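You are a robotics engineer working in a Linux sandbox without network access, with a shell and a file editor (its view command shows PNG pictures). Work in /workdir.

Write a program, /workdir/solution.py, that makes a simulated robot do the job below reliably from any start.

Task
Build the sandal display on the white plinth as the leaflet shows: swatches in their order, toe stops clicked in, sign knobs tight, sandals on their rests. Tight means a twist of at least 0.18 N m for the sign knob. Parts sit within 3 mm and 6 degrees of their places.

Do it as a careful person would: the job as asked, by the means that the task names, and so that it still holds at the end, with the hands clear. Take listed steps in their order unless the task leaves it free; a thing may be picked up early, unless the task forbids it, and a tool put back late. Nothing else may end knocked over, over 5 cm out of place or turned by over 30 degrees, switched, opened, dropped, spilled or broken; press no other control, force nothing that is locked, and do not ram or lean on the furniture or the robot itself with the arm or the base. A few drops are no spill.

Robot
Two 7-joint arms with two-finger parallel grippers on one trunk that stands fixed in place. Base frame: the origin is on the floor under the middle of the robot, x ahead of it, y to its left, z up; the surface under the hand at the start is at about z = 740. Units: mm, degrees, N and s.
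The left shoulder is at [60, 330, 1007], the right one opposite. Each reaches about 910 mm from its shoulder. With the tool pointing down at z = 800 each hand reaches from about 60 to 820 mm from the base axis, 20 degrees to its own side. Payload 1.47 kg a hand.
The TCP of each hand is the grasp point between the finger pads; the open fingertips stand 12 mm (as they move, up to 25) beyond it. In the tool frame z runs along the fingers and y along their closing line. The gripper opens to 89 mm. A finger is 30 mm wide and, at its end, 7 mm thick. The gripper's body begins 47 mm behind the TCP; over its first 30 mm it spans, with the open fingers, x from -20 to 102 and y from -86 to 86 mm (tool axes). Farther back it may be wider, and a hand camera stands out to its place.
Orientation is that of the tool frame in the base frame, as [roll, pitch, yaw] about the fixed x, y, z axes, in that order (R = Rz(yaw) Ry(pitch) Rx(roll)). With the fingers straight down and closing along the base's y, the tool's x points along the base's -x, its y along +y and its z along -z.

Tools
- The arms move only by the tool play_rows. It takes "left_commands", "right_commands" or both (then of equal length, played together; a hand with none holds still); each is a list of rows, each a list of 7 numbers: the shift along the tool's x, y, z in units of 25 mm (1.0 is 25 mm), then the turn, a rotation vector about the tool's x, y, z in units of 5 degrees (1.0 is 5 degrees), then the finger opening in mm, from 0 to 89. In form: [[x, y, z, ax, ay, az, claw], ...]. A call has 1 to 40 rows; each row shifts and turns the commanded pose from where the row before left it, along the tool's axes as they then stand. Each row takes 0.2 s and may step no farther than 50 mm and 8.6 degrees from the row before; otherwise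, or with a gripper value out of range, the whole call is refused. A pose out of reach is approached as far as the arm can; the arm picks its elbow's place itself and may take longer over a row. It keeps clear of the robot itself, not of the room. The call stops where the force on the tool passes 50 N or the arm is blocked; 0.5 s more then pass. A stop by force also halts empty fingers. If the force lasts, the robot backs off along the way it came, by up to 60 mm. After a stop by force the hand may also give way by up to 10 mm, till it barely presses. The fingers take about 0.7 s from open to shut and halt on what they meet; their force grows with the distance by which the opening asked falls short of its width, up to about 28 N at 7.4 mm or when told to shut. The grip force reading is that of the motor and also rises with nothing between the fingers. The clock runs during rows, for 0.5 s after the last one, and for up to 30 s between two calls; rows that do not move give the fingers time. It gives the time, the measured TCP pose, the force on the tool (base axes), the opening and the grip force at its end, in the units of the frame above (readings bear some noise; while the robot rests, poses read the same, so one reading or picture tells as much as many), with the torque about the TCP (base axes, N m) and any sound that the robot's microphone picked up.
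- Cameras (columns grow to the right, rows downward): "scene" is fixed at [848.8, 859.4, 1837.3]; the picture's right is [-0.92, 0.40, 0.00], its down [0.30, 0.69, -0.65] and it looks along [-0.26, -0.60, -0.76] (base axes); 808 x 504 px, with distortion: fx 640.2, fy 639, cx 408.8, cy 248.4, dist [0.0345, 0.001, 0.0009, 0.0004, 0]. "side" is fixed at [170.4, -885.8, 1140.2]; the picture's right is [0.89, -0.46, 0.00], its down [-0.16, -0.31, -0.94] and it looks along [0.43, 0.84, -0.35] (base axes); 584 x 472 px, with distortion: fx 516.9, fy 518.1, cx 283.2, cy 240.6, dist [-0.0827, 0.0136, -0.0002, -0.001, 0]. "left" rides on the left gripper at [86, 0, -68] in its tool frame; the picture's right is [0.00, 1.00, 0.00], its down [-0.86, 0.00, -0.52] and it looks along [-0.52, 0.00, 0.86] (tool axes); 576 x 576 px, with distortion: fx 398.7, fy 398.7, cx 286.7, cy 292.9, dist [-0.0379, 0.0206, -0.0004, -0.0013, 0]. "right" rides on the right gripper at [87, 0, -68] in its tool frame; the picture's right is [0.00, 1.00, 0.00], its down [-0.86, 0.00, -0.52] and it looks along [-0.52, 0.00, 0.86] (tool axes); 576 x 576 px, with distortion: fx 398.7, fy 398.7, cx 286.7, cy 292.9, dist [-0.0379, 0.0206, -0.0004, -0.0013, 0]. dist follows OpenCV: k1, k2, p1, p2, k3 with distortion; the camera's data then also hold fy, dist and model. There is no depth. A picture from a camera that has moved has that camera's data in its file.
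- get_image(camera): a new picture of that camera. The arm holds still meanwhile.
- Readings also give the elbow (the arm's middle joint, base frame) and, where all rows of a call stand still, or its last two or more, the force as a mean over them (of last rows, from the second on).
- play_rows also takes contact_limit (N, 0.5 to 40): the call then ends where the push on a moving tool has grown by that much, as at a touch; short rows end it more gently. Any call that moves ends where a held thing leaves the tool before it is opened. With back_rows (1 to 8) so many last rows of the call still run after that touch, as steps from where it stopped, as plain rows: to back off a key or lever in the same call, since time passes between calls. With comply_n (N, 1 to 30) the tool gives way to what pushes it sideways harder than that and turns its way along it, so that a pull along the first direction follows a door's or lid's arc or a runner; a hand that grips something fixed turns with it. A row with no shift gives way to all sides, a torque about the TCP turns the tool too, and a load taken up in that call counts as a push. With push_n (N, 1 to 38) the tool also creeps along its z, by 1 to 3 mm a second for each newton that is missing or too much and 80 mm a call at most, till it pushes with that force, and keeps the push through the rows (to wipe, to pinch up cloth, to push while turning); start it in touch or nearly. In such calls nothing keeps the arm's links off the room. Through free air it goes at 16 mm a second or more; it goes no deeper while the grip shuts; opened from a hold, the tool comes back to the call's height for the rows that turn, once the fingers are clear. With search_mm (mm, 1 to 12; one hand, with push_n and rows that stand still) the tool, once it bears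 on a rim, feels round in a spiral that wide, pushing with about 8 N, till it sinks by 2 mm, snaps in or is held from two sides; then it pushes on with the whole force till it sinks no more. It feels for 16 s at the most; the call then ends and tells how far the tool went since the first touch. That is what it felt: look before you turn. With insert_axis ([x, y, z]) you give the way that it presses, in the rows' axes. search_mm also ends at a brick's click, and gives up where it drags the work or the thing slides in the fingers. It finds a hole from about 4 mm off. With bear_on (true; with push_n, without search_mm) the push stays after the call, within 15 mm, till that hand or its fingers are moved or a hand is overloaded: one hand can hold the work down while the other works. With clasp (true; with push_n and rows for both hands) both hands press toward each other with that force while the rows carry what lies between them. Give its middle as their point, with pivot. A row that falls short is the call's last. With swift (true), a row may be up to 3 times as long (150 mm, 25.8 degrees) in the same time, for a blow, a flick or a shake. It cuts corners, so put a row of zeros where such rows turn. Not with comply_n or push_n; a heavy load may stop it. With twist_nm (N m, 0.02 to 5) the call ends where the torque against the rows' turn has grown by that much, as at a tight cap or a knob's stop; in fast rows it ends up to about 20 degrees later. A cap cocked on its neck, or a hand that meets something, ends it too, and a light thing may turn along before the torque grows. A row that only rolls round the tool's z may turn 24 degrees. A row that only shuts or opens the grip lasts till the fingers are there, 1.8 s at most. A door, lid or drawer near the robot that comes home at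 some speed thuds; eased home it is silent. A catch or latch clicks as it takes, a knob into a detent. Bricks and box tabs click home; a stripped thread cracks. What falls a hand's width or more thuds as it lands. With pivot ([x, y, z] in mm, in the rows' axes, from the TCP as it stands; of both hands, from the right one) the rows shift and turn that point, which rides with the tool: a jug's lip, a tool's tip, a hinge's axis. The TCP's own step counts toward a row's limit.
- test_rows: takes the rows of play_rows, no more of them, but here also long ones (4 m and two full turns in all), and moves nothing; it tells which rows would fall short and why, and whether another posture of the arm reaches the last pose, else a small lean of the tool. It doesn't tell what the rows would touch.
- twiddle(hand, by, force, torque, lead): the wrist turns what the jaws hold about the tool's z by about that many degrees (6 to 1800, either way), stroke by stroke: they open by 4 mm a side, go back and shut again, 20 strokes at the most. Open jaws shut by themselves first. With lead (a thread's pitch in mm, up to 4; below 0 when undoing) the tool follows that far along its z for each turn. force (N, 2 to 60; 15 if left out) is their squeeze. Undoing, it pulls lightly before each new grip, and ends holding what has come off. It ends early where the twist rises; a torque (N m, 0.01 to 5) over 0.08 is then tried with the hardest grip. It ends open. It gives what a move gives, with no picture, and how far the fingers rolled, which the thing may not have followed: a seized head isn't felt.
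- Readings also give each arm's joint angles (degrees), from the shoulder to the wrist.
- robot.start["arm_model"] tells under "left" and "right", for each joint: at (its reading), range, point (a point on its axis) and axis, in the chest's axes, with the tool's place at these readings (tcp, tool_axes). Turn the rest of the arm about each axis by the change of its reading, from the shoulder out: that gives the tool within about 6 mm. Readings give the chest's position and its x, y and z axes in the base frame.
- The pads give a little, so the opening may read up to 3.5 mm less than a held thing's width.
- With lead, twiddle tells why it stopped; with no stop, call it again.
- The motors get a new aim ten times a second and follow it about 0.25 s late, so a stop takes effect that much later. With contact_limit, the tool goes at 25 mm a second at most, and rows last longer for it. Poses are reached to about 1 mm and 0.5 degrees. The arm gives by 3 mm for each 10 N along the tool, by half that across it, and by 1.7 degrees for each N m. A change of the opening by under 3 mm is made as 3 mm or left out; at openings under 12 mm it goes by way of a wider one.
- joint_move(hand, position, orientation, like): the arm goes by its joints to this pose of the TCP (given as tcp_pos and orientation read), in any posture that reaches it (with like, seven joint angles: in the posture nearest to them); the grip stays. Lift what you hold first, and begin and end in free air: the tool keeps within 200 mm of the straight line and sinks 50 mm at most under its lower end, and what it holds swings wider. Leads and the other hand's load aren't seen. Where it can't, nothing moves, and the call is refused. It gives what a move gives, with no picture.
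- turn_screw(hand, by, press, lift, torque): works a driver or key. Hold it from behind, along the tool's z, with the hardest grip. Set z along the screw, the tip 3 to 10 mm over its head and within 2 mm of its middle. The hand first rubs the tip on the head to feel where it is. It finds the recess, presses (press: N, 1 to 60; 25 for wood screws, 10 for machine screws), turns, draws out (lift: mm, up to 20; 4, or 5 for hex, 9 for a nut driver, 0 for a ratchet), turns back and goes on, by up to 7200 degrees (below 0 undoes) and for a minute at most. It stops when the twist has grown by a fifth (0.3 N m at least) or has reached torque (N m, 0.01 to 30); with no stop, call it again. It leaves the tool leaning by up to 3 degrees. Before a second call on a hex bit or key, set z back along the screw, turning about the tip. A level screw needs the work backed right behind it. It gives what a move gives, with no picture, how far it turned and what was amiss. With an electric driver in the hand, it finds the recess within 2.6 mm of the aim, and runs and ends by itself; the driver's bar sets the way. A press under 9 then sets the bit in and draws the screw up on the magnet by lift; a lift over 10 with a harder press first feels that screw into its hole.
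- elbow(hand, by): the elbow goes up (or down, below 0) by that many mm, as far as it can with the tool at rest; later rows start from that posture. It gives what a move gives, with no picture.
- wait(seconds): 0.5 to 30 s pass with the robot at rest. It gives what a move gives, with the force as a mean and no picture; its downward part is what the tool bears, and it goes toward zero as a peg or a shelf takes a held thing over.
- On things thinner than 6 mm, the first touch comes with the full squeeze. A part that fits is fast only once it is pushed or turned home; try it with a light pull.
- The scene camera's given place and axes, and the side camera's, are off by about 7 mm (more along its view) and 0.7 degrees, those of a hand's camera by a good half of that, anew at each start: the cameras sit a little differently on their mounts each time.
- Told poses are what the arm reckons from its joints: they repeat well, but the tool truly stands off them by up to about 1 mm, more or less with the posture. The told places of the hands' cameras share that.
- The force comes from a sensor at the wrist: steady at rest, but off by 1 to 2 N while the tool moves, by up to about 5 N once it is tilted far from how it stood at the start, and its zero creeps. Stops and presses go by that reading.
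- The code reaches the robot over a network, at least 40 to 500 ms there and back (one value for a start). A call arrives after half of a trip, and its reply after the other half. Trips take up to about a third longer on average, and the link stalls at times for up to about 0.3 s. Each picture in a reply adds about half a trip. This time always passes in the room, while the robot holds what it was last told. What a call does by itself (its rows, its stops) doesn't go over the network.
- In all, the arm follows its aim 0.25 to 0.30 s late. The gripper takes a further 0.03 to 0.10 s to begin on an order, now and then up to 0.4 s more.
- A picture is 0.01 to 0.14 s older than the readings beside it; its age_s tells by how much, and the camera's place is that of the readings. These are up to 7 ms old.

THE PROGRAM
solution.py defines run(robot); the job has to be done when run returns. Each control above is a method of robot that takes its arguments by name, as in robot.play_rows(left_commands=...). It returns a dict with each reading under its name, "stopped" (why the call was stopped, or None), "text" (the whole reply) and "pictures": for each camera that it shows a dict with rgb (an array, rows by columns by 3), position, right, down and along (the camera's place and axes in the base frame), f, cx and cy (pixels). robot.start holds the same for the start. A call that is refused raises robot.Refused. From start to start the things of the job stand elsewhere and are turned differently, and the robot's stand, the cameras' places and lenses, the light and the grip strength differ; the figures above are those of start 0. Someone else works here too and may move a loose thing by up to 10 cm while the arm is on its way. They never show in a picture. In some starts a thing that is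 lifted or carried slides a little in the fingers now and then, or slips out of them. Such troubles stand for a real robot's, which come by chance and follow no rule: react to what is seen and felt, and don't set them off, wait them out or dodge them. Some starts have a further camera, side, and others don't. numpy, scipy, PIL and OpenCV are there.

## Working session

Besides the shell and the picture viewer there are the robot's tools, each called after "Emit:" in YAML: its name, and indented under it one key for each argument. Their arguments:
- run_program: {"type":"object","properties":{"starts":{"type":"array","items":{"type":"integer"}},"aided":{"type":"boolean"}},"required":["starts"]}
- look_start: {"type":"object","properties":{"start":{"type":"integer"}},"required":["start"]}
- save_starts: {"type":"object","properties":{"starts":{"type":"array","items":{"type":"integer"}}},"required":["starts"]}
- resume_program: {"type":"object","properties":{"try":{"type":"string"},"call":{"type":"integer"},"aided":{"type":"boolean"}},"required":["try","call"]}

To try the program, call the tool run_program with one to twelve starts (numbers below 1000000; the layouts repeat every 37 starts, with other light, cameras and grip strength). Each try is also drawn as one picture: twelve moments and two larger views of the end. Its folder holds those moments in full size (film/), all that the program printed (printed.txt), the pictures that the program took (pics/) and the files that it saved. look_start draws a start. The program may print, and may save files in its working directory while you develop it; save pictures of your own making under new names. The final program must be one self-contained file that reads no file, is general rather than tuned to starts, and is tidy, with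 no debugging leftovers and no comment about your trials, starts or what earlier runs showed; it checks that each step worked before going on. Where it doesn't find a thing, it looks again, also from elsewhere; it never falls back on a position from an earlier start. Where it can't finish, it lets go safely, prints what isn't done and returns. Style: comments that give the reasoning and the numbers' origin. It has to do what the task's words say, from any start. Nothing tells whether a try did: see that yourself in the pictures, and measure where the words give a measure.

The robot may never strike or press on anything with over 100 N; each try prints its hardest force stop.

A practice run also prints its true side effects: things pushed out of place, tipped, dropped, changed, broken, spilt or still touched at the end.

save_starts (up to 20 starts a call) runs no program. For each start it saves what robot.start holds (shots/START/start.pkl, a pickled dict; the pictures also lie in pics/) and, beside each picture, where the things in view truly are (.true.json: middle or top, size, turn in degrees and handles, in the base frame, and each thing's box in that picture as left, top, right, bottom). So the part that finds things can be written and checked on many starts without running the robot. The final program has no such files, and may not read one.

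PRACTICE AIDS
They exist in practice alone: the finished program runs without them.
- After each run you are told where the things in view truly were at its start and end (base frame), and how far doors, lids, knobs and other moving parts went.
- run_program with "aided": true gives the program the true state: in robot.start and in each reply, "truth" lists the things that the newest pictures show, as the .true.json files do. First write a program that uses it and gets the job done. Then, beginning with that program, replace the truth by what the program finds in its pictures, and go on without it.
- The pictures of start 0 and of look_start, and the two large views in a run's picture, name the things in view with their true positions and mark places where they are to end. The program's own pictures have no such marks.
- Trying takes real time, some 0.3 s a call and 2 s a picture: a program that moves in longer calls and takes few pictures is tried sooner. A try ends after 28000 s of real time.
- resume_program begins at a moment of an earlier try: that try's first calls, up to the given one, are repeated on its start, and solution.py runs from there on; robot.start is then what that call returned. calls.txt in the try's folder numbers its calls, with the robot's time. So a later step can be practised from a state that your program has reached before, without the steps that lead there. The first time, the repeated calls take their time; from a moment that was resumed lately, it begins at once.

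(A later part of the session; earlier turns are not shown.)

Emit:
run_program:
  starts: [148,149,150,151,153,156,157,158,160,161,164,167]
  aided: true

```text
start 148: the program did not end by itself; ended at 110 s after 74 calls; force stops 0; side effects: none; picture: runs/025_start148/film.png
truly, at the start (base frame, mm): yellow leather swatch middle [748.0, -318.0, 756.0], turned -67.0 degrees; black leather swatch middle [697.0, -458.0, 756.0], turned -175.0 degrees; green leather swatch middle [729.0, -259.0, 761.0], turned 122.0 degrees; red leather swatch middle [661.0, -412.0, 761.0], turned -15.0 degrees; blue leather swatch middle [680.0, -236.0, 761.0], turned 175.0 degrees; ticket holder middle [380.0, -443.0, 762.0], turned -142.0 degrees; display ticket middle [403.0, 402.0, 773.0], turned -90.0 degrees; short post middle [565.0, 405.0, 787.0], turned 90.0 degrees; shoe rest middle [514.0, 320.0, 781.0], turned -180.0 degrees; sign pole middle [620.0, 405.0, 853.0], turned 90.0 degrees; chalk two-strap sandal middle [515.0, 216.0, 774.0], turned -180.0 degrees; long post middle [565.0, -415.0, 802.0], turned 90.0 degrees; shoe rest middle [514.0, -330.0, 781.0], turned -180.0 degrees; sign pole middle [620.0, -415.0, 853.0], turned 90.0 degrees; chalk two-strap sandal middle [515.0, -225.0, 774.0], turned -180.0 degrees; display sign middle [703.0, 300.0, 777.0], turned -90.0 degrees
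truly, at the end (base frame, mm): yellow leather swatch middle [748.0, -318.0, 756.0], turned -67.0 degrees; black leather swatch middle [697.0, -458.0, 756.0], turned -174.0 degrees; green leather swatch middle [729.0, -259.0, 761.0], turned 122.0 degrees; red leather swatch middle [661.0, -412.0, 761.0], turned -15.0 degrees; blue leather swatch middle [680.0, -236.0, 761.0], turned 175.0 degrees; ticket holder middle [380.0, -443.0, 762.0], turned -142.0 degrees; display ticket middle [403.0, 402.0, 773.0], turned -90.0 degrees; short post middle [565.0, 405.0, 787.0], turned 90.0 degrees; shoe rest middle [514.0, 320.0, 781.0], turned -180.0 degrees; sign pole middle [620.0, 405.0, 853.0], turned 90.0 degrees; chalk two-strap sandal middle [515.0, 216.0, 774.0], turned -180.0 degrees; long post middle [565.0, -415.0, 802.0], turned 90.0 degrees; shoe rest middle [514.0, -330.0, 781.0], turned -180.0 degrees; sign pole middle [620.0, -415.0, 853.0], turned 90.0 degrees; chalk two-strap sandal middle [515.0, -225.0, 774.0], turned -180.0 degrees; display sign middle [703.0, 300.0, 777.0], turned -90.0 degrees

start 149: the program ran to its end; ended at 1866 s after 1239 calls; force stops 0; side effects: none; picture: runs/025_start149/film.png
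truly, at the start (base frame, mm): yellow leather swatch middle [670.0, -467.0, 761.0], turned -91.0 degrees; black leather swatch middle [664.0, -375.0, 761.0], turned 170.0 degrees; green leather swatch middle [721.0, -278.0, 761.0], turned 158.0 degrees; red leather swatch middle [761.0, -491.0, 753.0], turned 90.0 degrees; blue leather swatch middle [749.0, -437.0, 752.0], turned 102.0 degrees; ticket holder middle [361.0, -421.0, 753.0], turned 87.0 degrees; display ticket middle [403.0, 352.0, 773.0], turned -90.0 degrees; short post middle [565.0, 355.0, 787.0], turned 90.0 degrees; shoe rest middle [514.0, 270.0, 781.0], turned -180.0 degrees; sign pole middle [620.0, 355.0, 853.0], turned 90.0 degrees; chalk two-strap sandal middle [515.0, 166.0, 774.0], turned -180.0 degrees; long post middle [565.0, -465.0, 802.0], turned 90.0 degrees; shoe rest middle [514.0, -380.0, 781.0], turned -180.0 degrees; sign pole middle [620.0, -465.0, 853.0], turned 90.0 degrees; chalk two-strap sandal middle [515.0, -275.0, 774.0], turned -180.0 degrees; display sign middle [703.0, 250.0, 777.0], turned -90.0 degrees
truly, at the end (base frame, mm): yellow leather swatch middle [420.0, 68.0, 769.0], turned -120.0 degrees; black leather swatch middle [466.0, 68.0, 769.0], turned 175.0 degrees; green leather swatch middle [512.0, 68.0, 769.0], turned -162.0 degrees; red leather swatch middle [557.0, 68.0, 769.0], turned 169.0 degrees; blue leather swatch middle [604.0, 68.0, 769.0], turned 134.0 degrees; ticket holder middle [413.0, -169.0, 770.0], turned 90.0 degrees; display ticket middle [414.0, -168.0, 793.0], turned -90.0 degrees; short post middle [544.0, -4.0, 802.0], turned 90.0 degrees; shoe rest middle [522.0, -4.0, 839.0], turned -180.0 degrees; sign pole middle [684.0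, 63.0, 867.0], turned 88.0 degrees; chalk two-strap sandal middle [537.0, -3.0, 872.0], turned 179.0 degrees; long post middle [543.0, -105.0, 817.0], turned 90.0 degrees; shoe rest middle [521.0, -105.0, 869.0], turned -180.0 degrees; sign pole middle [684.0, -173.0, 867.0], turned 87.0 degrees; chalk two-strap sandal middle [538.0, -105.0, 902.0], turned 180.0 degrees; display sign middle [684.0, -55.0, 928.0], turned -90.0 degrees
DONE cpu 113 t 1866 calls 1239

start 150: the program ran to its end; ended at 1326 s after 952 calls; force stops 1, the hardest at 50 N; side effects: none; picture: runs/025_start150/film.png
truly, at the start (base frame, mm): yellow leather swatch middle [621.0, -265.0, 761.0], turned -15.0 degrees; black leather swatch middle [603.0, -313.0, 761.0], turned 90.0 degrees; green leather swatch middle [567.0, -151.0, 761.0], turned 122.0 degrees; red leather swatch middle [534.0, -410.0, 752.0], turned 28.0 degrees; blue leather swatch middle [410.0, -418.0, 753.0], turned 2.0 degrees; ticket holder middle [302.0, -360.0, 762.0], turned -90.0 degrees; display ticket middle [303.0, 452.0, 773.0], turned -90.0 degrees; short post middle [465.0, 455.0, 787.0], turned 90.0 degrees; shoe rest middle [414.0, 370.0, 781.0], turned -180.0 degrees; sign pole middle [520.0, 455.0, 853.0], turned 90.0 degrees; chalk two-strap sandal middle [415.0, 266.0, 774.0], turned -180.0 degrees; long post middle [465.0, -365.0, 802.0], turned 90.0 degrees; shoe rest middle [414.0, -280.0, 781.0], turned -180.0 degrees; sign pole middle [520.0, -365.0, 853.0], turned 90.0 degrees; chalk two-strap sandal middle [415.0, -175.0, 774.0], turned -180.0 degrees; display sign middle [603.0, 350.0, 777.0], turned -90.0 degrees
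truly, at the end (base frame, mm): yellow leather swatch middle [320.0, 168.0, 769.0], turned -16.0 degrees; black leather swatch middle [366.0, 168.0, 769.0], turned 81.0 degrees; green leather swatch middle [411.0, 168.0, 769.0], turned 118.0 degrees; red leather swatch middle [457.0, 168.0, 769.0], turned 31.0 degrees; blue leather swatch middle [503.0, 168.0, 769.0], turned 79.0 degrees; ticket holder middle [312.0, -68.0, 770.0], turned -90.0 degrees; display ticket middle [313.0, -67.0, 793.0], turned -90.0 degrees; short post middle [444.0, 95.0, 802.0], turned 90.0 degrees; shoe rest middle [421.0, 95.0, 839.0], turned 180.0 degrees; sign pole middle [520.0, 455.0, 853.0], turned 90.0 degrees; chalk two-strap sandal middle [415.0, 266.0, 774.0], turned -180.0 degrees; long post middle [444.0, -4.0, 816.0], turned 90.0 degrees; shoe rest middle [411.0, -213.0, 774.0], turned 177.0 degrees; sign pole middle [520.0, -365.0, 853.0], turned 90.0 degrees; chalk two-strap sandal middle [415.0, -175.0, 774.0], turned -180.0 degrees; display sign middle [603.0, 350.0, 777.0], turned -90.0 degrees
FAILED at 11 right shoe rest: Trouble('the right shoe rest was not found') cpu 207 t 1326 calls 952

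start 151: the program ran to its end; ended at 168 s after 97 calls; force stops 0; side effects: none; picture: runs/025_start151/film.png
truly, at the start (base frame, mm): yellow leather swatch middle [662.0, -238.0, 761.0], turned 138.0 degrees; black leather swatch middle [636.0, -420.0, 761.0], turned -84.0 degrees; green leather swatch middle [698.0, -323.0, 756.0], turned -100.0 degrees; red leather swatch middle [565.0, -459.0, 752.0], turned -70.0 degrees; blue leather swatch middle [646.0, -283.0, 761.0], turned -174.0 degrees; ticket holder middle [497.0, -466.0, 757.0], turned -25.0 degrees; display ticket middle [353.0, 402.0, 773.0], turned -90.0 degrees; short post middle [515.0, 405.0, 787.0], turned 90.0 degrees; shoe rest middle [464.0, 320.0, 781.0], turned -180.0 degrees; sign pole middle [570.0, 405.0, 853.0], turned 90.0 degrees; chalk two-strap sandal middle [465.0, 216.0, 774.0], turned -180.0 degrees; long post middle [515.0, -415.0, 802.0], turned 90.0 degrees; shoe rest middle [464.0, -330.0, 781.0], turned -180.0 degrees; sign pole middle [570.0, -415.0, 853.0], turned 90.0 degrees; chalk two-strap sandal middle [465.0, -225.0, 774.0], turned -180.0 degrees; display sign middle [653.0, 300.0, 777.0], turned -90.0 degrees
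truly, at the end (base frame, mm): yellow leather swatch middle [662.0, -238.0, 761.0], turned 138.0 degrees; black leather swatch middle [636.0, -420.0, 761.0], turned -84.0 degrees; green leather swatch middle [698.0, -323.0, 756.0], turned -100.0 degrees; red leather swatch middle [565.0, -459.0, 752.0], turned -70.0 degrees; blue leather swatch middle [646.0, -283.0, 761.0], turned -174.0 degrees; ticket holder middle [497.0, -466.0, 757.0], turned -25.0 degrees; display ticket middle [353.0, 402.0, 773.0], turned -90.0 degrees; short post middle [515.0, 405.0, 787.0], turned 90.0 degrees; shoe rest middle [464.0, 320.0, 781.0], turned -180.0 degrees; sign pole middle [570.0, 405.0, 853.0], turned 90.0 degrees; chalk two-strap sandal middle [465.0, 216.0, 774.0], turned -180.0 degrees; long post middle [515.0, -415.0, 802.0], turned 90.0 degrees; shoe rest middle [464.0, -330.0, 781.0], turned -180.0 degrees; sign pole middle [570.0, -415.0, 853.0], turned 90.0 degrees; chalk two-strap sandal middle [465.0, -225.0, 774.0], turned -180.0 degrees; display sign middle [653.0, 300.0, 777.0], turned -90.0 degrees
FAILED at 0 finding the plinth and the parts, and reading the leaflet: Trouble('the leaflet could not be read') cpu 68 t 168 calls 97

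start 153: the program ran to its end; ended at 1077 s after 716 calls; force stops 0; side effects: none; picture: runs/025_start153/film.png
truly, at the start (base frame, mm): yellow leather swatch middle [603.0, -145.0, 761.0], turned 90.0 degrees; black leather swatch middle [663.0, -341.0, 753.0], turned 90.0 degrees; green leather swatch middle [579.0, -291.0, 761.0], turned 172.0 degrees; red leather swatch middle [648.0, -205.0, 756.0], turned -108.0 degrees; blue leather swatch middle [665.0, -261.0, 753.0], turned 94.0 degrees; ticket holder middle [294.0, -348.0, 762.0], turned 127.0 degrees; display ticket middle [303.0, 452.0, 773.0], turned -90.0 degrees; short post middle [465.0, 455.0, 787.0], turned 90.0 degrees; shoe rest middle [414.0, 370.0, 781.0], turned -180.0 degrees; sign pole middle [520.0, 455.0, 853.0], turned 90.0 degrees; chalk two-strap sandal middle [415.0, 266.0, 774.0], turned -180.0 degrees; long post middle [465.0, -365.0, 802.0], turned 90.0 degrees; shoe rest middle [414.0, -280.0, 781.0], turned -180.0 degrees; sign pole middle [520.0, -365.0, 853.0], turned 90.0 degrees; chalk two-strap sandal middle [415.0, -175.0, 774.0], turned -180.0 degrees; display sign middle [603.0, 350.0, 777.0], turned -90.0 degrees
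truly, at the end (base frame, mm): yellow leather swatch middle [319.0, 168.0, 769.0], turned 91.0 degrees; black leather swatch middle [365.0, 168.0, 769.0], turned 170.0 degrees; green leather swatch middle [412.0, 168.0, 769.0], turned 176.0 degrees; red leather swatch middle [458.0, 169.0, 769.0], turned -96.0 degrees; blue leather swatch middle [503.0, 168.0, 769.0], turned 62.0 degrees; ticket holder middle [314.0, -68.0, 770.0], turned 90.0 degrees; display ticket middle [312.0, -68.0, 793.0], turned 90.0 degrees; short post middle [444.0, 95.0, 802.0], turned 90.0 degrees; shoe rest middle [422.0, 95.0, 839.0], turned -180.0 degrees; sign pole middle [584.0, 164.0, 867.0], turned 90.0 degrees; chalk two-strap sandal middle [415.0, 266.0, 774.0], turned -180.0 degrees; long post middle [444.0, -4.0, 817.0], turned 90.0 degrees; shoe rest middle [421.0, -4.0, 869.0], turned -180.0 degrees; sign pole middle [584.0, -72.0, 867.0], turned 90.0 degrees; chalk two-strap sandal middle [416.0, -175.0, 774.0], turned -180.0 degrees; display sign middle [584.0, 45.0, 928.0], turned -90.0 degrees
FAILED at 17 left sign knob: Trouble('the left sign knob is not where it was') cpu 120 t 1077 calls 716

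start 156: the program did not end by itself; ended at 107 s after 74 calls; force stops 0; side effects: none; picture: runs/025_start156/film.png
truly, at the start (base frame, mm): yellow leather swatch middle [612.0, -91.0, 761.0], turned 21.0 degrees; black leather swatch middle [698.0, -265.0, 752.0], turned -13.0 degrees; green leather swatch middle [629.0, -317.0, 761.0], turned -100.0 degrees; red leather swatch middle [657.0, -79.0, 761.0], turned -99.0 degrees; blue leather swatch middle [653.0, -207.0, 761.0], turned 90.0 degrees; ticket holder middle [407.0, -309.0, 762.0], turned 179.0 degrees; display ticket middle [353.0, 502.0, 773.0], turned -90.0 degrees; short post middle [515.0, 505.0, 787.0], turned 90.0 degrees; shoe rest middle [464.0, 420.0, 781.0], turned -180.0 degrees; sign pole middle [570.0, 505.0, 853.0], turned 90.0 degrees; chalk two-strap sandal middle [493.0, 307.0, 774.0], turned -4.0 degrees; long post middle [515.0, -315.0, 802.0], turned 90.0 degrees; shoe rest middle [464.0, -230.0, 781.0], turned -180.0 degrees; sign pole middle [570.0, -315.0, 853.0], turned 90.0 degrees; chalk two-strap sandal middle [465.0, -125.0, 774.0], turned -180.0 degrees; display sign middle [653.0, 400.0, 777.0], turned -90.0 degrees
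truly, at the end (base frame, mm): yellow leather swatch middle [612.0, -91.0, 761.0], turned 21.0 degrees; black leather swatch middle [698.0, -265.0, 752.0], turned -13.0 degrees; green leather swatch middle [629.0, -317.0, 761.0], turned -100.0 degrees; red leather swatch middle [657.0, -79.0, 761.0], turned -99.0 degrees; blue leather swatch middle [653.0, -207.0, 761.0], turned 90.0 degrees; ticket holder middle [407.0, -309.0, 762.0], turned 179.0 degrees; display ticket middle [353.0, 502.0, 773.0], turned -90.0 degrees; short post middle [515.0, 505.0, 787.0], turned 90.0 degrees; shoe rest middle [464.0, 420.0, 781.0], turned -180.0 degrees; sign pole middle [570.0, 505.0, 853.0], turned 90.0 degrees; chalk two-strap sandal middle [493.0, 307.0, 774.0], turned -4.0 degrees; long post middle [515.0, -315.0, 802.0], turned 90.0 degrees; shoe rest middle [464.0, -230.0, 781.0], turned -180.0 degrees; sign pole middle [570.0, -315.0, 853.0], turned 90.0 degrees; chalk two-strap sandal middle [465.0, -125.0, 774.0], turned -180.0 degrees; display sign middle [653.0, 400.0, 777.0], turned -90.0 degrees

start 157: the program ran to its end; ended at 1094 s after 688 calls; force stops 0; side effects: none; picture: runs/025_start157/film.png
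truly, at the start (base frame, mm): yellow leather swatch middle [703.0, -95.0, 761.0], turned 90.0 degrees; black leather swatch middle [748.0, -347.0, 752.0], turned -36.0 degrees; green leather swatch middle [727.0, -147.0, 761.0], turned -97.0 degrees; red leather swatch middle [672.0, -260.0, 761.0], turned 136.0 degrees; blue leather swatch middle [670.0, -140.0, 761.0], turned -178.0 degrees; ticket holder middle [402.0, -327.0, 762.0], turned -33.0 degrees; display ticket middle [403.0, 502.0, 773.0], turned -90.0 degrees; short post middle [565.0, 505.0, 787.0], turned 90.0 degrees; shoe rest middle [514.0, 420.0, 781.0], turned -180.0 degrees; sign pole middle [620.0, 505.0, 853.0], turned 90.0 degrees; chalk two-strap sandal middle [515.0, 315.0, 774.0], turned -180.0 degrees; long post middle [565.0, -315.0, 802.0], turned 90.0 degrees; shoe rest middle [514.0, -230.0, 781.0], turned -180.0 degrees; sign pole middle [620.0, -315.0, 853.0], turned 90.0 degrees; chalk two-strap sandal middle [476.0, -132.0, 774.0], turned 175.0 degrees; display sign middle [703.0, 400.0, 777.0], turned -90.0 degrees
truly, at the end (base frame, mm): yellow leather swatch middle [421.0, 218.0, 769.0], turned 87.0 degrees; black leather swatch middle [467.0, 217.0, 769.0], turned -64.0 degrees; green leather swatch middle [512.0, 217.0, 769.0], turned -99.0 degrees; red leather swatch middle [558.0, 218.0, 769.0], turned -157.0 degrees; blue leather swatch middle [604.0, 218.0, 769.0], turned -168.0 degrees; ticket holder middle [413.0, -18.0, 770.0], turned -91.0 degrees; display ticket middle [414.0, -18.0, 793.0], turned 89.0 degrees; short post middle [544.0, 145.0, 802.0], turned 90.0 degrees; shoe rest middle [522.0, 146.0, 839.0], turned -180.0 degrees; sign pole middle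 [616.0, 503.0, 849.0], turned 90.0 degrees; chalk two-strap sandal middle [516.0, 316.0, 774.0], turned -180.0 degrees; long post middle [544.0, 45.0, 817.0], turned 90.0 degrees; shoe rest middle [521.0, 45.0, 869.0], turned -180.0 degrees; sign pole middle [620.0, -315.0, 853.0], turned 90.0 degrees; chalk two-strap sandal middle [476.0, -132.0, 774.0], turned 175.0 degrees; display sign middle [703.0, 400.0, 777.0], turned -90.0 degrees
FAILED at 14 left sign pole: KeyError(None) cpu 89 t 1094 calls 688

start 158: the program ran to its end; ended at 1197 s after 776 calls; force stops 0; side effects: none; picture: runs/025_start158/film.png
truly, at the start (base frame, mm): yellow leather swatch middle [780.0, 110.0, 761.0], turned -166.0 degrees; black leather swatch middle [799.0, -387.0, 752.0], turned 137.0 degrees; green leather swatch middle [753.0, -201.0, 761.0], turned 90.0 degrees; red leather swatch middle [479.0, -409.0, 752.0], turned -110.0 degrees; blue leather swatch middle [777.0, -255.0, 761.0], turned 36.0 degrees; ticket holder middle [615.0, -428.0, 752.0], turned -9.0 degrees; display ticket middle [453.0, 452.0, 773.0], turned -90.0 degrees; short post middle [615.0, 455.0, 787.0], turned 90.0 degrees; shoe rest middle [564.0, 370.0, 781.0], turned -180.0 degrees; sign pole middle [670.0, 455.0, 853.0], turned 90.0 degrees; chalk two-strap sandal middle [565.0, 266.0, 774.0], turned -180.0 degrees; long post middle [615.0, -365.0, 802.0], turned 90.0 degrees; shoe rest middle [564.0, -280.0, 781.0], turned -180.0 degrees; sign pole middle [670.0, -365.0, 853.0], turned 90.0 degrees; chalk two-strap sandal middle [527.0, -182.0, 774.0], turned -176.0 degrees; display sign middle [753.0, 350.0, 777.0], turned -90.0 degrees
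truly, at the end (base frame, mm): yellow leather swatch middle [469.0, 167.0, 769.0], turned -161.0 degrees; black leather swatch middle [515.0, 166.0, 769.0], turned 162.0 degrees; green leather swatch middle [561.0, 166.0, 769.0], turned 118.0 degrees; red leather swatch middle [608.0, 167.0, 769.0], turned -129.0 degrees; blue leather swatch middle [654.0, 167.0, 769.0], turned 38.0 degrees; ticket holder middle [463.0, -71.0, 770.0], turned 91.0 degrees; display ticket middle [463.0, -71.0, 793.0], turned -89.0 degrees; short post middle [593.0, 95.0, 802.0], turned 90.0 degrees; shoe rest middle [571.0, 95.0, 839.0], turned -180.0 degrees; sign pole middle [733.0, 163.0, 867.0], turned 90.0 degrees; chalk two-strap sandal middle [566.0, 266.0, 774.0], turned -180.0 degrees; long post middle [593.0, -6.0, 817.0], turned 90.0 degrees; shoe rest middle [570.0, -6.0, 869.0], turned -180.0 degrees; sign pole middle [670.0, -365.0, 853.0], turned 90.0 degrees; chalk two-strap sandal middle [528.0, -182.0, 774.0], turned -176.0 degrees; display sign middle [753.0, 350.0, 777.0], turned -90.0 degrees
FAILED at 15 right sign pole: KeyError(None) cpu 97 t 1197 calls 776

start 160: the program ran to its end; ended at 1288 s after 843 calls; force stops 0; side effects: none; picture: runs/025_start160/film.png
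truly, at the start (base frame, mm): yellow leather swatch middle [568.0, -431.0, 761.0], turned 11.0 degrees; black leather swatch middle [621.0, -264.0, 761.0], turned 0.0 degrees; green leather swatch middle [560.0, -259.0, 761.0], turned 73.0 degrees; red leather swatch middle [648.0, -322.0, 756.0], turned -174.0 degrees; blue leather swatch middle [632.0, -422.0, 761.0], turned -156.0 degrees; ticket holder middle [302.0, -410.0, 762.0], turned -90.0 degrees; display ticket middle [303.0, 402.0, 773.0], turned -90.0 degrees; short post middle [465.0, 405.0, 787.0], turned 90.0 degrees; shoe rest middle [414.0, 320.0, 781.0], turned -180.0 degrees; sign pole middle [520.0, 405.0, 853.0], turned 90.0 degrees; chalk two-strap sandal middle [381.0, 211.0, 774.0], turned 171.0 degrees; long post middle [465.0, -415.0, 802.0], turned 90.0 degrees; shoe rest middle [414.0, -330.0, 781.0], turned -180.0 degrees; sign pole middle [520.0, -415.0, 853.0], turned 90.0 degrees; chalk two-strap sandal middle [415.0, -225.0, 774.0], turned -180.0 degrees; display sign middle [603.0, 300.0, 777.0], turned -90.0 degrees
truly, at the end (base frame, mm): yellow leather swatch middle [320.0, 118.0, 769.0], turned -4.0 degrees; black leather swatch middle [365.0, 118.0, 769.0], turned -1.0 degrees; green leather swatch middle [411.0, 118.0, 769.0], turned 83.0 degrees; red leather swatch middle [457.0, 118.0, 769.0], turned -175.0 degrees; blue leather swatch middle [503.0, 117.0, 769.0], turned -155.0 degrees; ticket holder middle [313.0, -119.0, 770.0], turned -90.0 degrees; display ticket middle [314.0, -119.0, 793.0], turned -90.0 degrees; short post middle [443.0, 45.0, 802.0], turned 90.0 degrees; shoe rest middle [421.0, 45.0, 839.0], turned -180.0 degrees; sign pole middle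 [583.0, 113.0, 867.0], turned 88.0 degrees; chalk two-strap sandal middle [438.0, 47.0, 872.0], turned -180.0 degrees; long post middle [443.0, -55.0, 817.0], turned 90.0 degrees; shoe rest middle [420.0, -55.0, 869.0], turned -180.0 degrees; sign pole middle [584.0, -123.0, 867.0], turned 87.0 degrees; chalk two-strap sandal middle [437.0, -57.0, 902.0], turned -179.0 degrees; display sign middle [583.0, -4.0, 928.0], turned -90.0 degrees
DONE cpu 99 t 1288 calls 843

start 161: the program ran to its end; ended at 2199 s after 1241 calls; force stops 0; side effects: none; picture: runs/025_start161/film.png
truly, at the start (base frame, mm): yellow leather swatch middle [706.0, -378.0, 753.0], turned 178.0 degrees; black leather swatch middle [761.0, -240.0, 761.0], turned -174.0 degrees; green leather swatch middle [797.0, -184.0, 756.0], turned 173.0 degrees; red leather swatch middle [819.0, -347.0, 753.0], turned -92.0 degrees; blue leather swatch middle [718.0, -95.0, 761.0], turned 114.0 degrees; ticket holder middle [443.0, -296.0, 762.0], turned 29.0 degrees; display ticket middle [453.0, 502.0, 773.0], turned -90.0 degrees; short post middle [615.0, 505.0, 787.0], turned 90.0 degrees; shoe rest middle [564.0, 420.0, 781.0], turned -180.0 degrees; sign pole middle [670.0, 505.0, 853.0], turned 90.0 degrees; chalk two-strap sandal middle [565.0, 315.0, 774.0], turned -180.0 degrees; long post middle [615.0, -315.0, 802.0], turned 90.0 degrees; shoe rest middle [564.0, -230.0, 781.0], turned -180.0 degrees; sign pole middle [670.0, -315.0, 853.0], turned 90.0 degrees; chalk two-strap sandal middle [565.0, -125.0, 774.0], turned -180.0 degrees; display sign middle [753.0, 400.0, 777.0], turned -90.0 degrees
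truly, at the end (base frame, mm): yellow leather swatch middle [469.0, 218.0, 769.0], turned 65.0 degrees; black leather swatch middle [515.0, 218.0, 769.0], turned -126.0 degrees; green leather swatch middle [562.0, 217.0, 769.0], turned -112.0 degrees; red leather swatch middle [608.0, 217.0, 769.0], turned -127.0 degrees; blue leather swatch middle [654.0, 217.0, 769.0], turned 117.0 degrees; ticket holder middle [463.0, -19.0, 770.0], turned 90.0 degrees; display ticket middle [465.0, -19.0, 793.0], turned -90.0 degrees; short post middle [594.0, 145.0, 802.0], turned 90.0 degrees; shoe rest middle [572.0, 144.0, 839.0], turned -180.0 degrees; sign pole middle [734.0, 213.0, 867.0], turned 88.0 degrees; chalk two-strap sandal middle [588.0, 146.0, 872.0], turned 180.0 degrees; long post middle [593.0, 45.0, 817.0], turned 90.0 degrees; shoe rest middle [571.0, 45.0, 869.0], turned -180.0 degrees; sign pole middle [734.0, -23.0, 867.0], turned 87.0 degrees; chalk two-strap sandal middle [585.0, 45.0, 902.0], turned -180.0 degrees; display sign middle [735.0, 95.0, 928.0], turned 90.0 degrees
DONE cpu 121 t 2199 calls 1241

start 164: the program ran to its end; ended at 180 s after 98 calls; force stops 0; side effects: none; picture: runs/025_start164/film.png
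truly, at the start (base frame, mm): yellow leather swatch middle [781.0, -90.0, 761.0], turned -79.0 degrees; black leather swatch middle [799.0, -272.0, 752.0], turned -73.0 degrees; green leather swatch middle [753.0, -201.0, 761.0], turned 90.0 degrees; red leather swatch middle [816.0, -333.0, 753.0], turned -93.0 degrees; blue leather swatch middle [738.0, -286.0, 761.0], turned -83.0 degrees; ticket holder middle [437.0, -414.0, 752.0], turned 177.0 degrees; display ticket middle [453.0, 452.0, 773.0], turned -90.0 degrees; short post middle [615.0, 455.0, 787.0], turned 90.0 degrees; shoe rest middle [564.0, 370.0, 781.0], turned -180.0 degrees; sign pole middle [670.0, 455.0, 853.0], turned 90.0 degrees; chalk two-strap sandal middle [565.0, 265.0, 774.0], turned 180.0 degrees; long post middle [615.0, -365.0, 802.0], turned 90.0 degrees; shoe rest middle [564.0, -280.0, 781.0], turned -180.0 degrees; sign pole middle [670.0, -365.0, 853.0], turned 90.0 degrees; chalk two-strap sandal middle [594.0, -165.0, 774.0], turned -180.0 degrees; display sign middle [753.0, 350.0, 777.0], turned -90.0 degrees
truly, at the end (base frame, mm): yellow leather swatch middle [781.0, -90.0, 761.0], turned -79.0 degrees; black leather swatch middle [799.0, -272.0, 752.0], turned -73.0 degrees; green leather swatch middle [753.0, -201.0, 761.0], turned 90.0 degrees; red leather swatch middle [816.0, -333.0, 753.0], turned -93.0 degrees; blue leather swatch middle [738.0, -286.0, 761.0], turned -83.0 degrees; ticket holder middle [437.0, -414.0, 752.0], turned 177.0 degrees; display ticket middle [453.0, 452.0, 773.0], turned -90.0 degrees; short post middle [615.0, 455.0, 787.0], turned 90.0 degrees; shoe rest middle [564.0, 370.0, 781.0], turned -180.0 degrees; sign pole middle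 [670.0, 455.0, 853.0], turned 90.0 degrees; chalk two-strap sandal middle [565.0, 265.0, 774.0], turned 180.0 degrees; long post middle [615.0, -365.0, 802.0], turned 90.0 degrees; shoe rest middle [564.0, -280.0, 781.0], turned -180.0 degrees; sign pole middle [670.0, -365.0, 853.0], turned 90.0 degrees; chalk two-strap sandal middle [594.0, -165.0, 774.0], turned -180.0 degrees; display sign middle [753.0, 350.0, 777.0], turned -90.0 degrees
FAILED at 0 finding the plinth and the parts, and reading the leaflet: Trouble('the leaflet could not be read') cpu 66 t 179 calls 98

start 167: the program did not end by itself; ended at 109 s after 73 calls; force stops 0; side effects: none; picture: runs/025_start167/film.png
truly, at the start (base frame, mm): yellow leather swatch middle [753.0, -295.0, 761.0], turned 90.0 degrees; black leather swatch middle [709.0, -558.0, 752.0], turned 0.0 degrees; green leather swatch middle [708.0, -322.0, 761.0], turned 4.0 degrees; red leather swatch middle [783.0, -532.0, 761.0], turned -121.0 degrees; blue leather swatch middle [753.0, -407.0, 761.0], turned 90.0 degrees; ticket holder middle [490.0, -500.0, 762.0], turned 113.0 degrees; display ticket middle [453.0, 302.0, 773.0], turned -90.0 degrees; short post middle [615.0, 305.0, 787.0], turned 90.0 degrees; shoe rest middle [564.0, 220.0, 781.0], turned -180.0 degrees; sign pole middle [670.0, 305.0, 853.0], turned 90.0 degrees; chalk two-strap sandal middle [565.0, 116.0, 774.0], turned -180.0 degrees; long post middle [615.0, -515.0, 802.0], turned 90.0 degrees; shoe rest middle [564.0, -430.0, 781.0], turned -180.0 degrees; sign pole middle [670.0, -515.0, 853.0], turned 90.0 degrees; chalk two-strap sandal middle [565.0, -325.0, 774.0], turned -180.0 degrees; display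 sign middle [753.0, 200.0, 777.0], turned -90.0 degrees
truly, at the end (base frame, mm): yellow leather swatch middle [753.0, -295.0, 761.0], turned 90.0 degrees; black leather swatch middle [709.0, -558.0, 752.0], turned 0.0 degrees; green leather swatch middle [708.0, -322.0, 761.0], turned 4.0 degrees; red leather swatch middle [783.0, -532.0, 761.0], turned -121.0 degrees; blue leather swatch middle [753.0, -407.0, 761.0], turned 90.0 degrees; ticket holder middle [490.0, -500.0, 762.0], turned 113.0 degrees; display ticket middle [453.0, 302.0, 773.0], turned -90.0 degrees; short post middle [615.0, 305.0, 787.0], turned 90.0 degrees; shoe rest middle [564.0, 220.0, 781.0], turned -180.0 degrees; sign pole middle [670.0, 305.0, 853.0], turned 90.0 degrees; chalk two-strap sandal middle [565.0, 116.0, 774.0], turned -180.0 degrees; long post middle [615.0, -515.0, 802.0], turned 90.0 degrees; shoe rest middle [564.0, -430.0, 781.0], turned -180.0 degrees; sign pole middle [670.0, -515.0, 853.0], turned 90.0 degrees; chalk two-strap sandal middle [565.0, -325.0, 774.0], turned -180.0 degrees; display sign middle [753.0, 200.0, 777.0], turned -90.0 degrees
```

```bash
cd /workdir; ls; ls src dev; wc -l src/*; ls runs | tail -30
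```

```text
__pycache__
dev
mk.sh
pics
runs
shots
solution.py
src
start0
v
dev:
ba.py
exp.py
full.py
geo.py
lib.py
meas.py
mini.py
mock.py
mockall.sh
opt.py
run_survey.py
shows.py

src:
a_geometry.py
b_models.py
c_vision.py
d_body.py
e_arm.py
f_parts.py
h_bench.py
i_porter.py
j_builder.py
z_run.py
   150 src/a_geometry.py
   260 src/b_models.py
   318 src/c_vision.py
    97 src/d_body.py
   252 src/e_arm.py
   251 src/f_parts.py
   358 src/h_bench.py
   333 src/i_porter.py
   301 src/j_builder.py
    14 src/z_run.py
  2334 total
019_start0
020_start0
021_start0
021_start13
023_start18
023_start20
023_start27
023_start28
023_start32
023_start36
023_start4
023_start54
023_start68
023_start7
024_start118
024_start126
024_start131
024_start140
025_start148
025_start149
025_start150
025_start151
025_start153
025_start156
025_start157
025_start158
025_start160
025_start161
025_start164
025_start167
```

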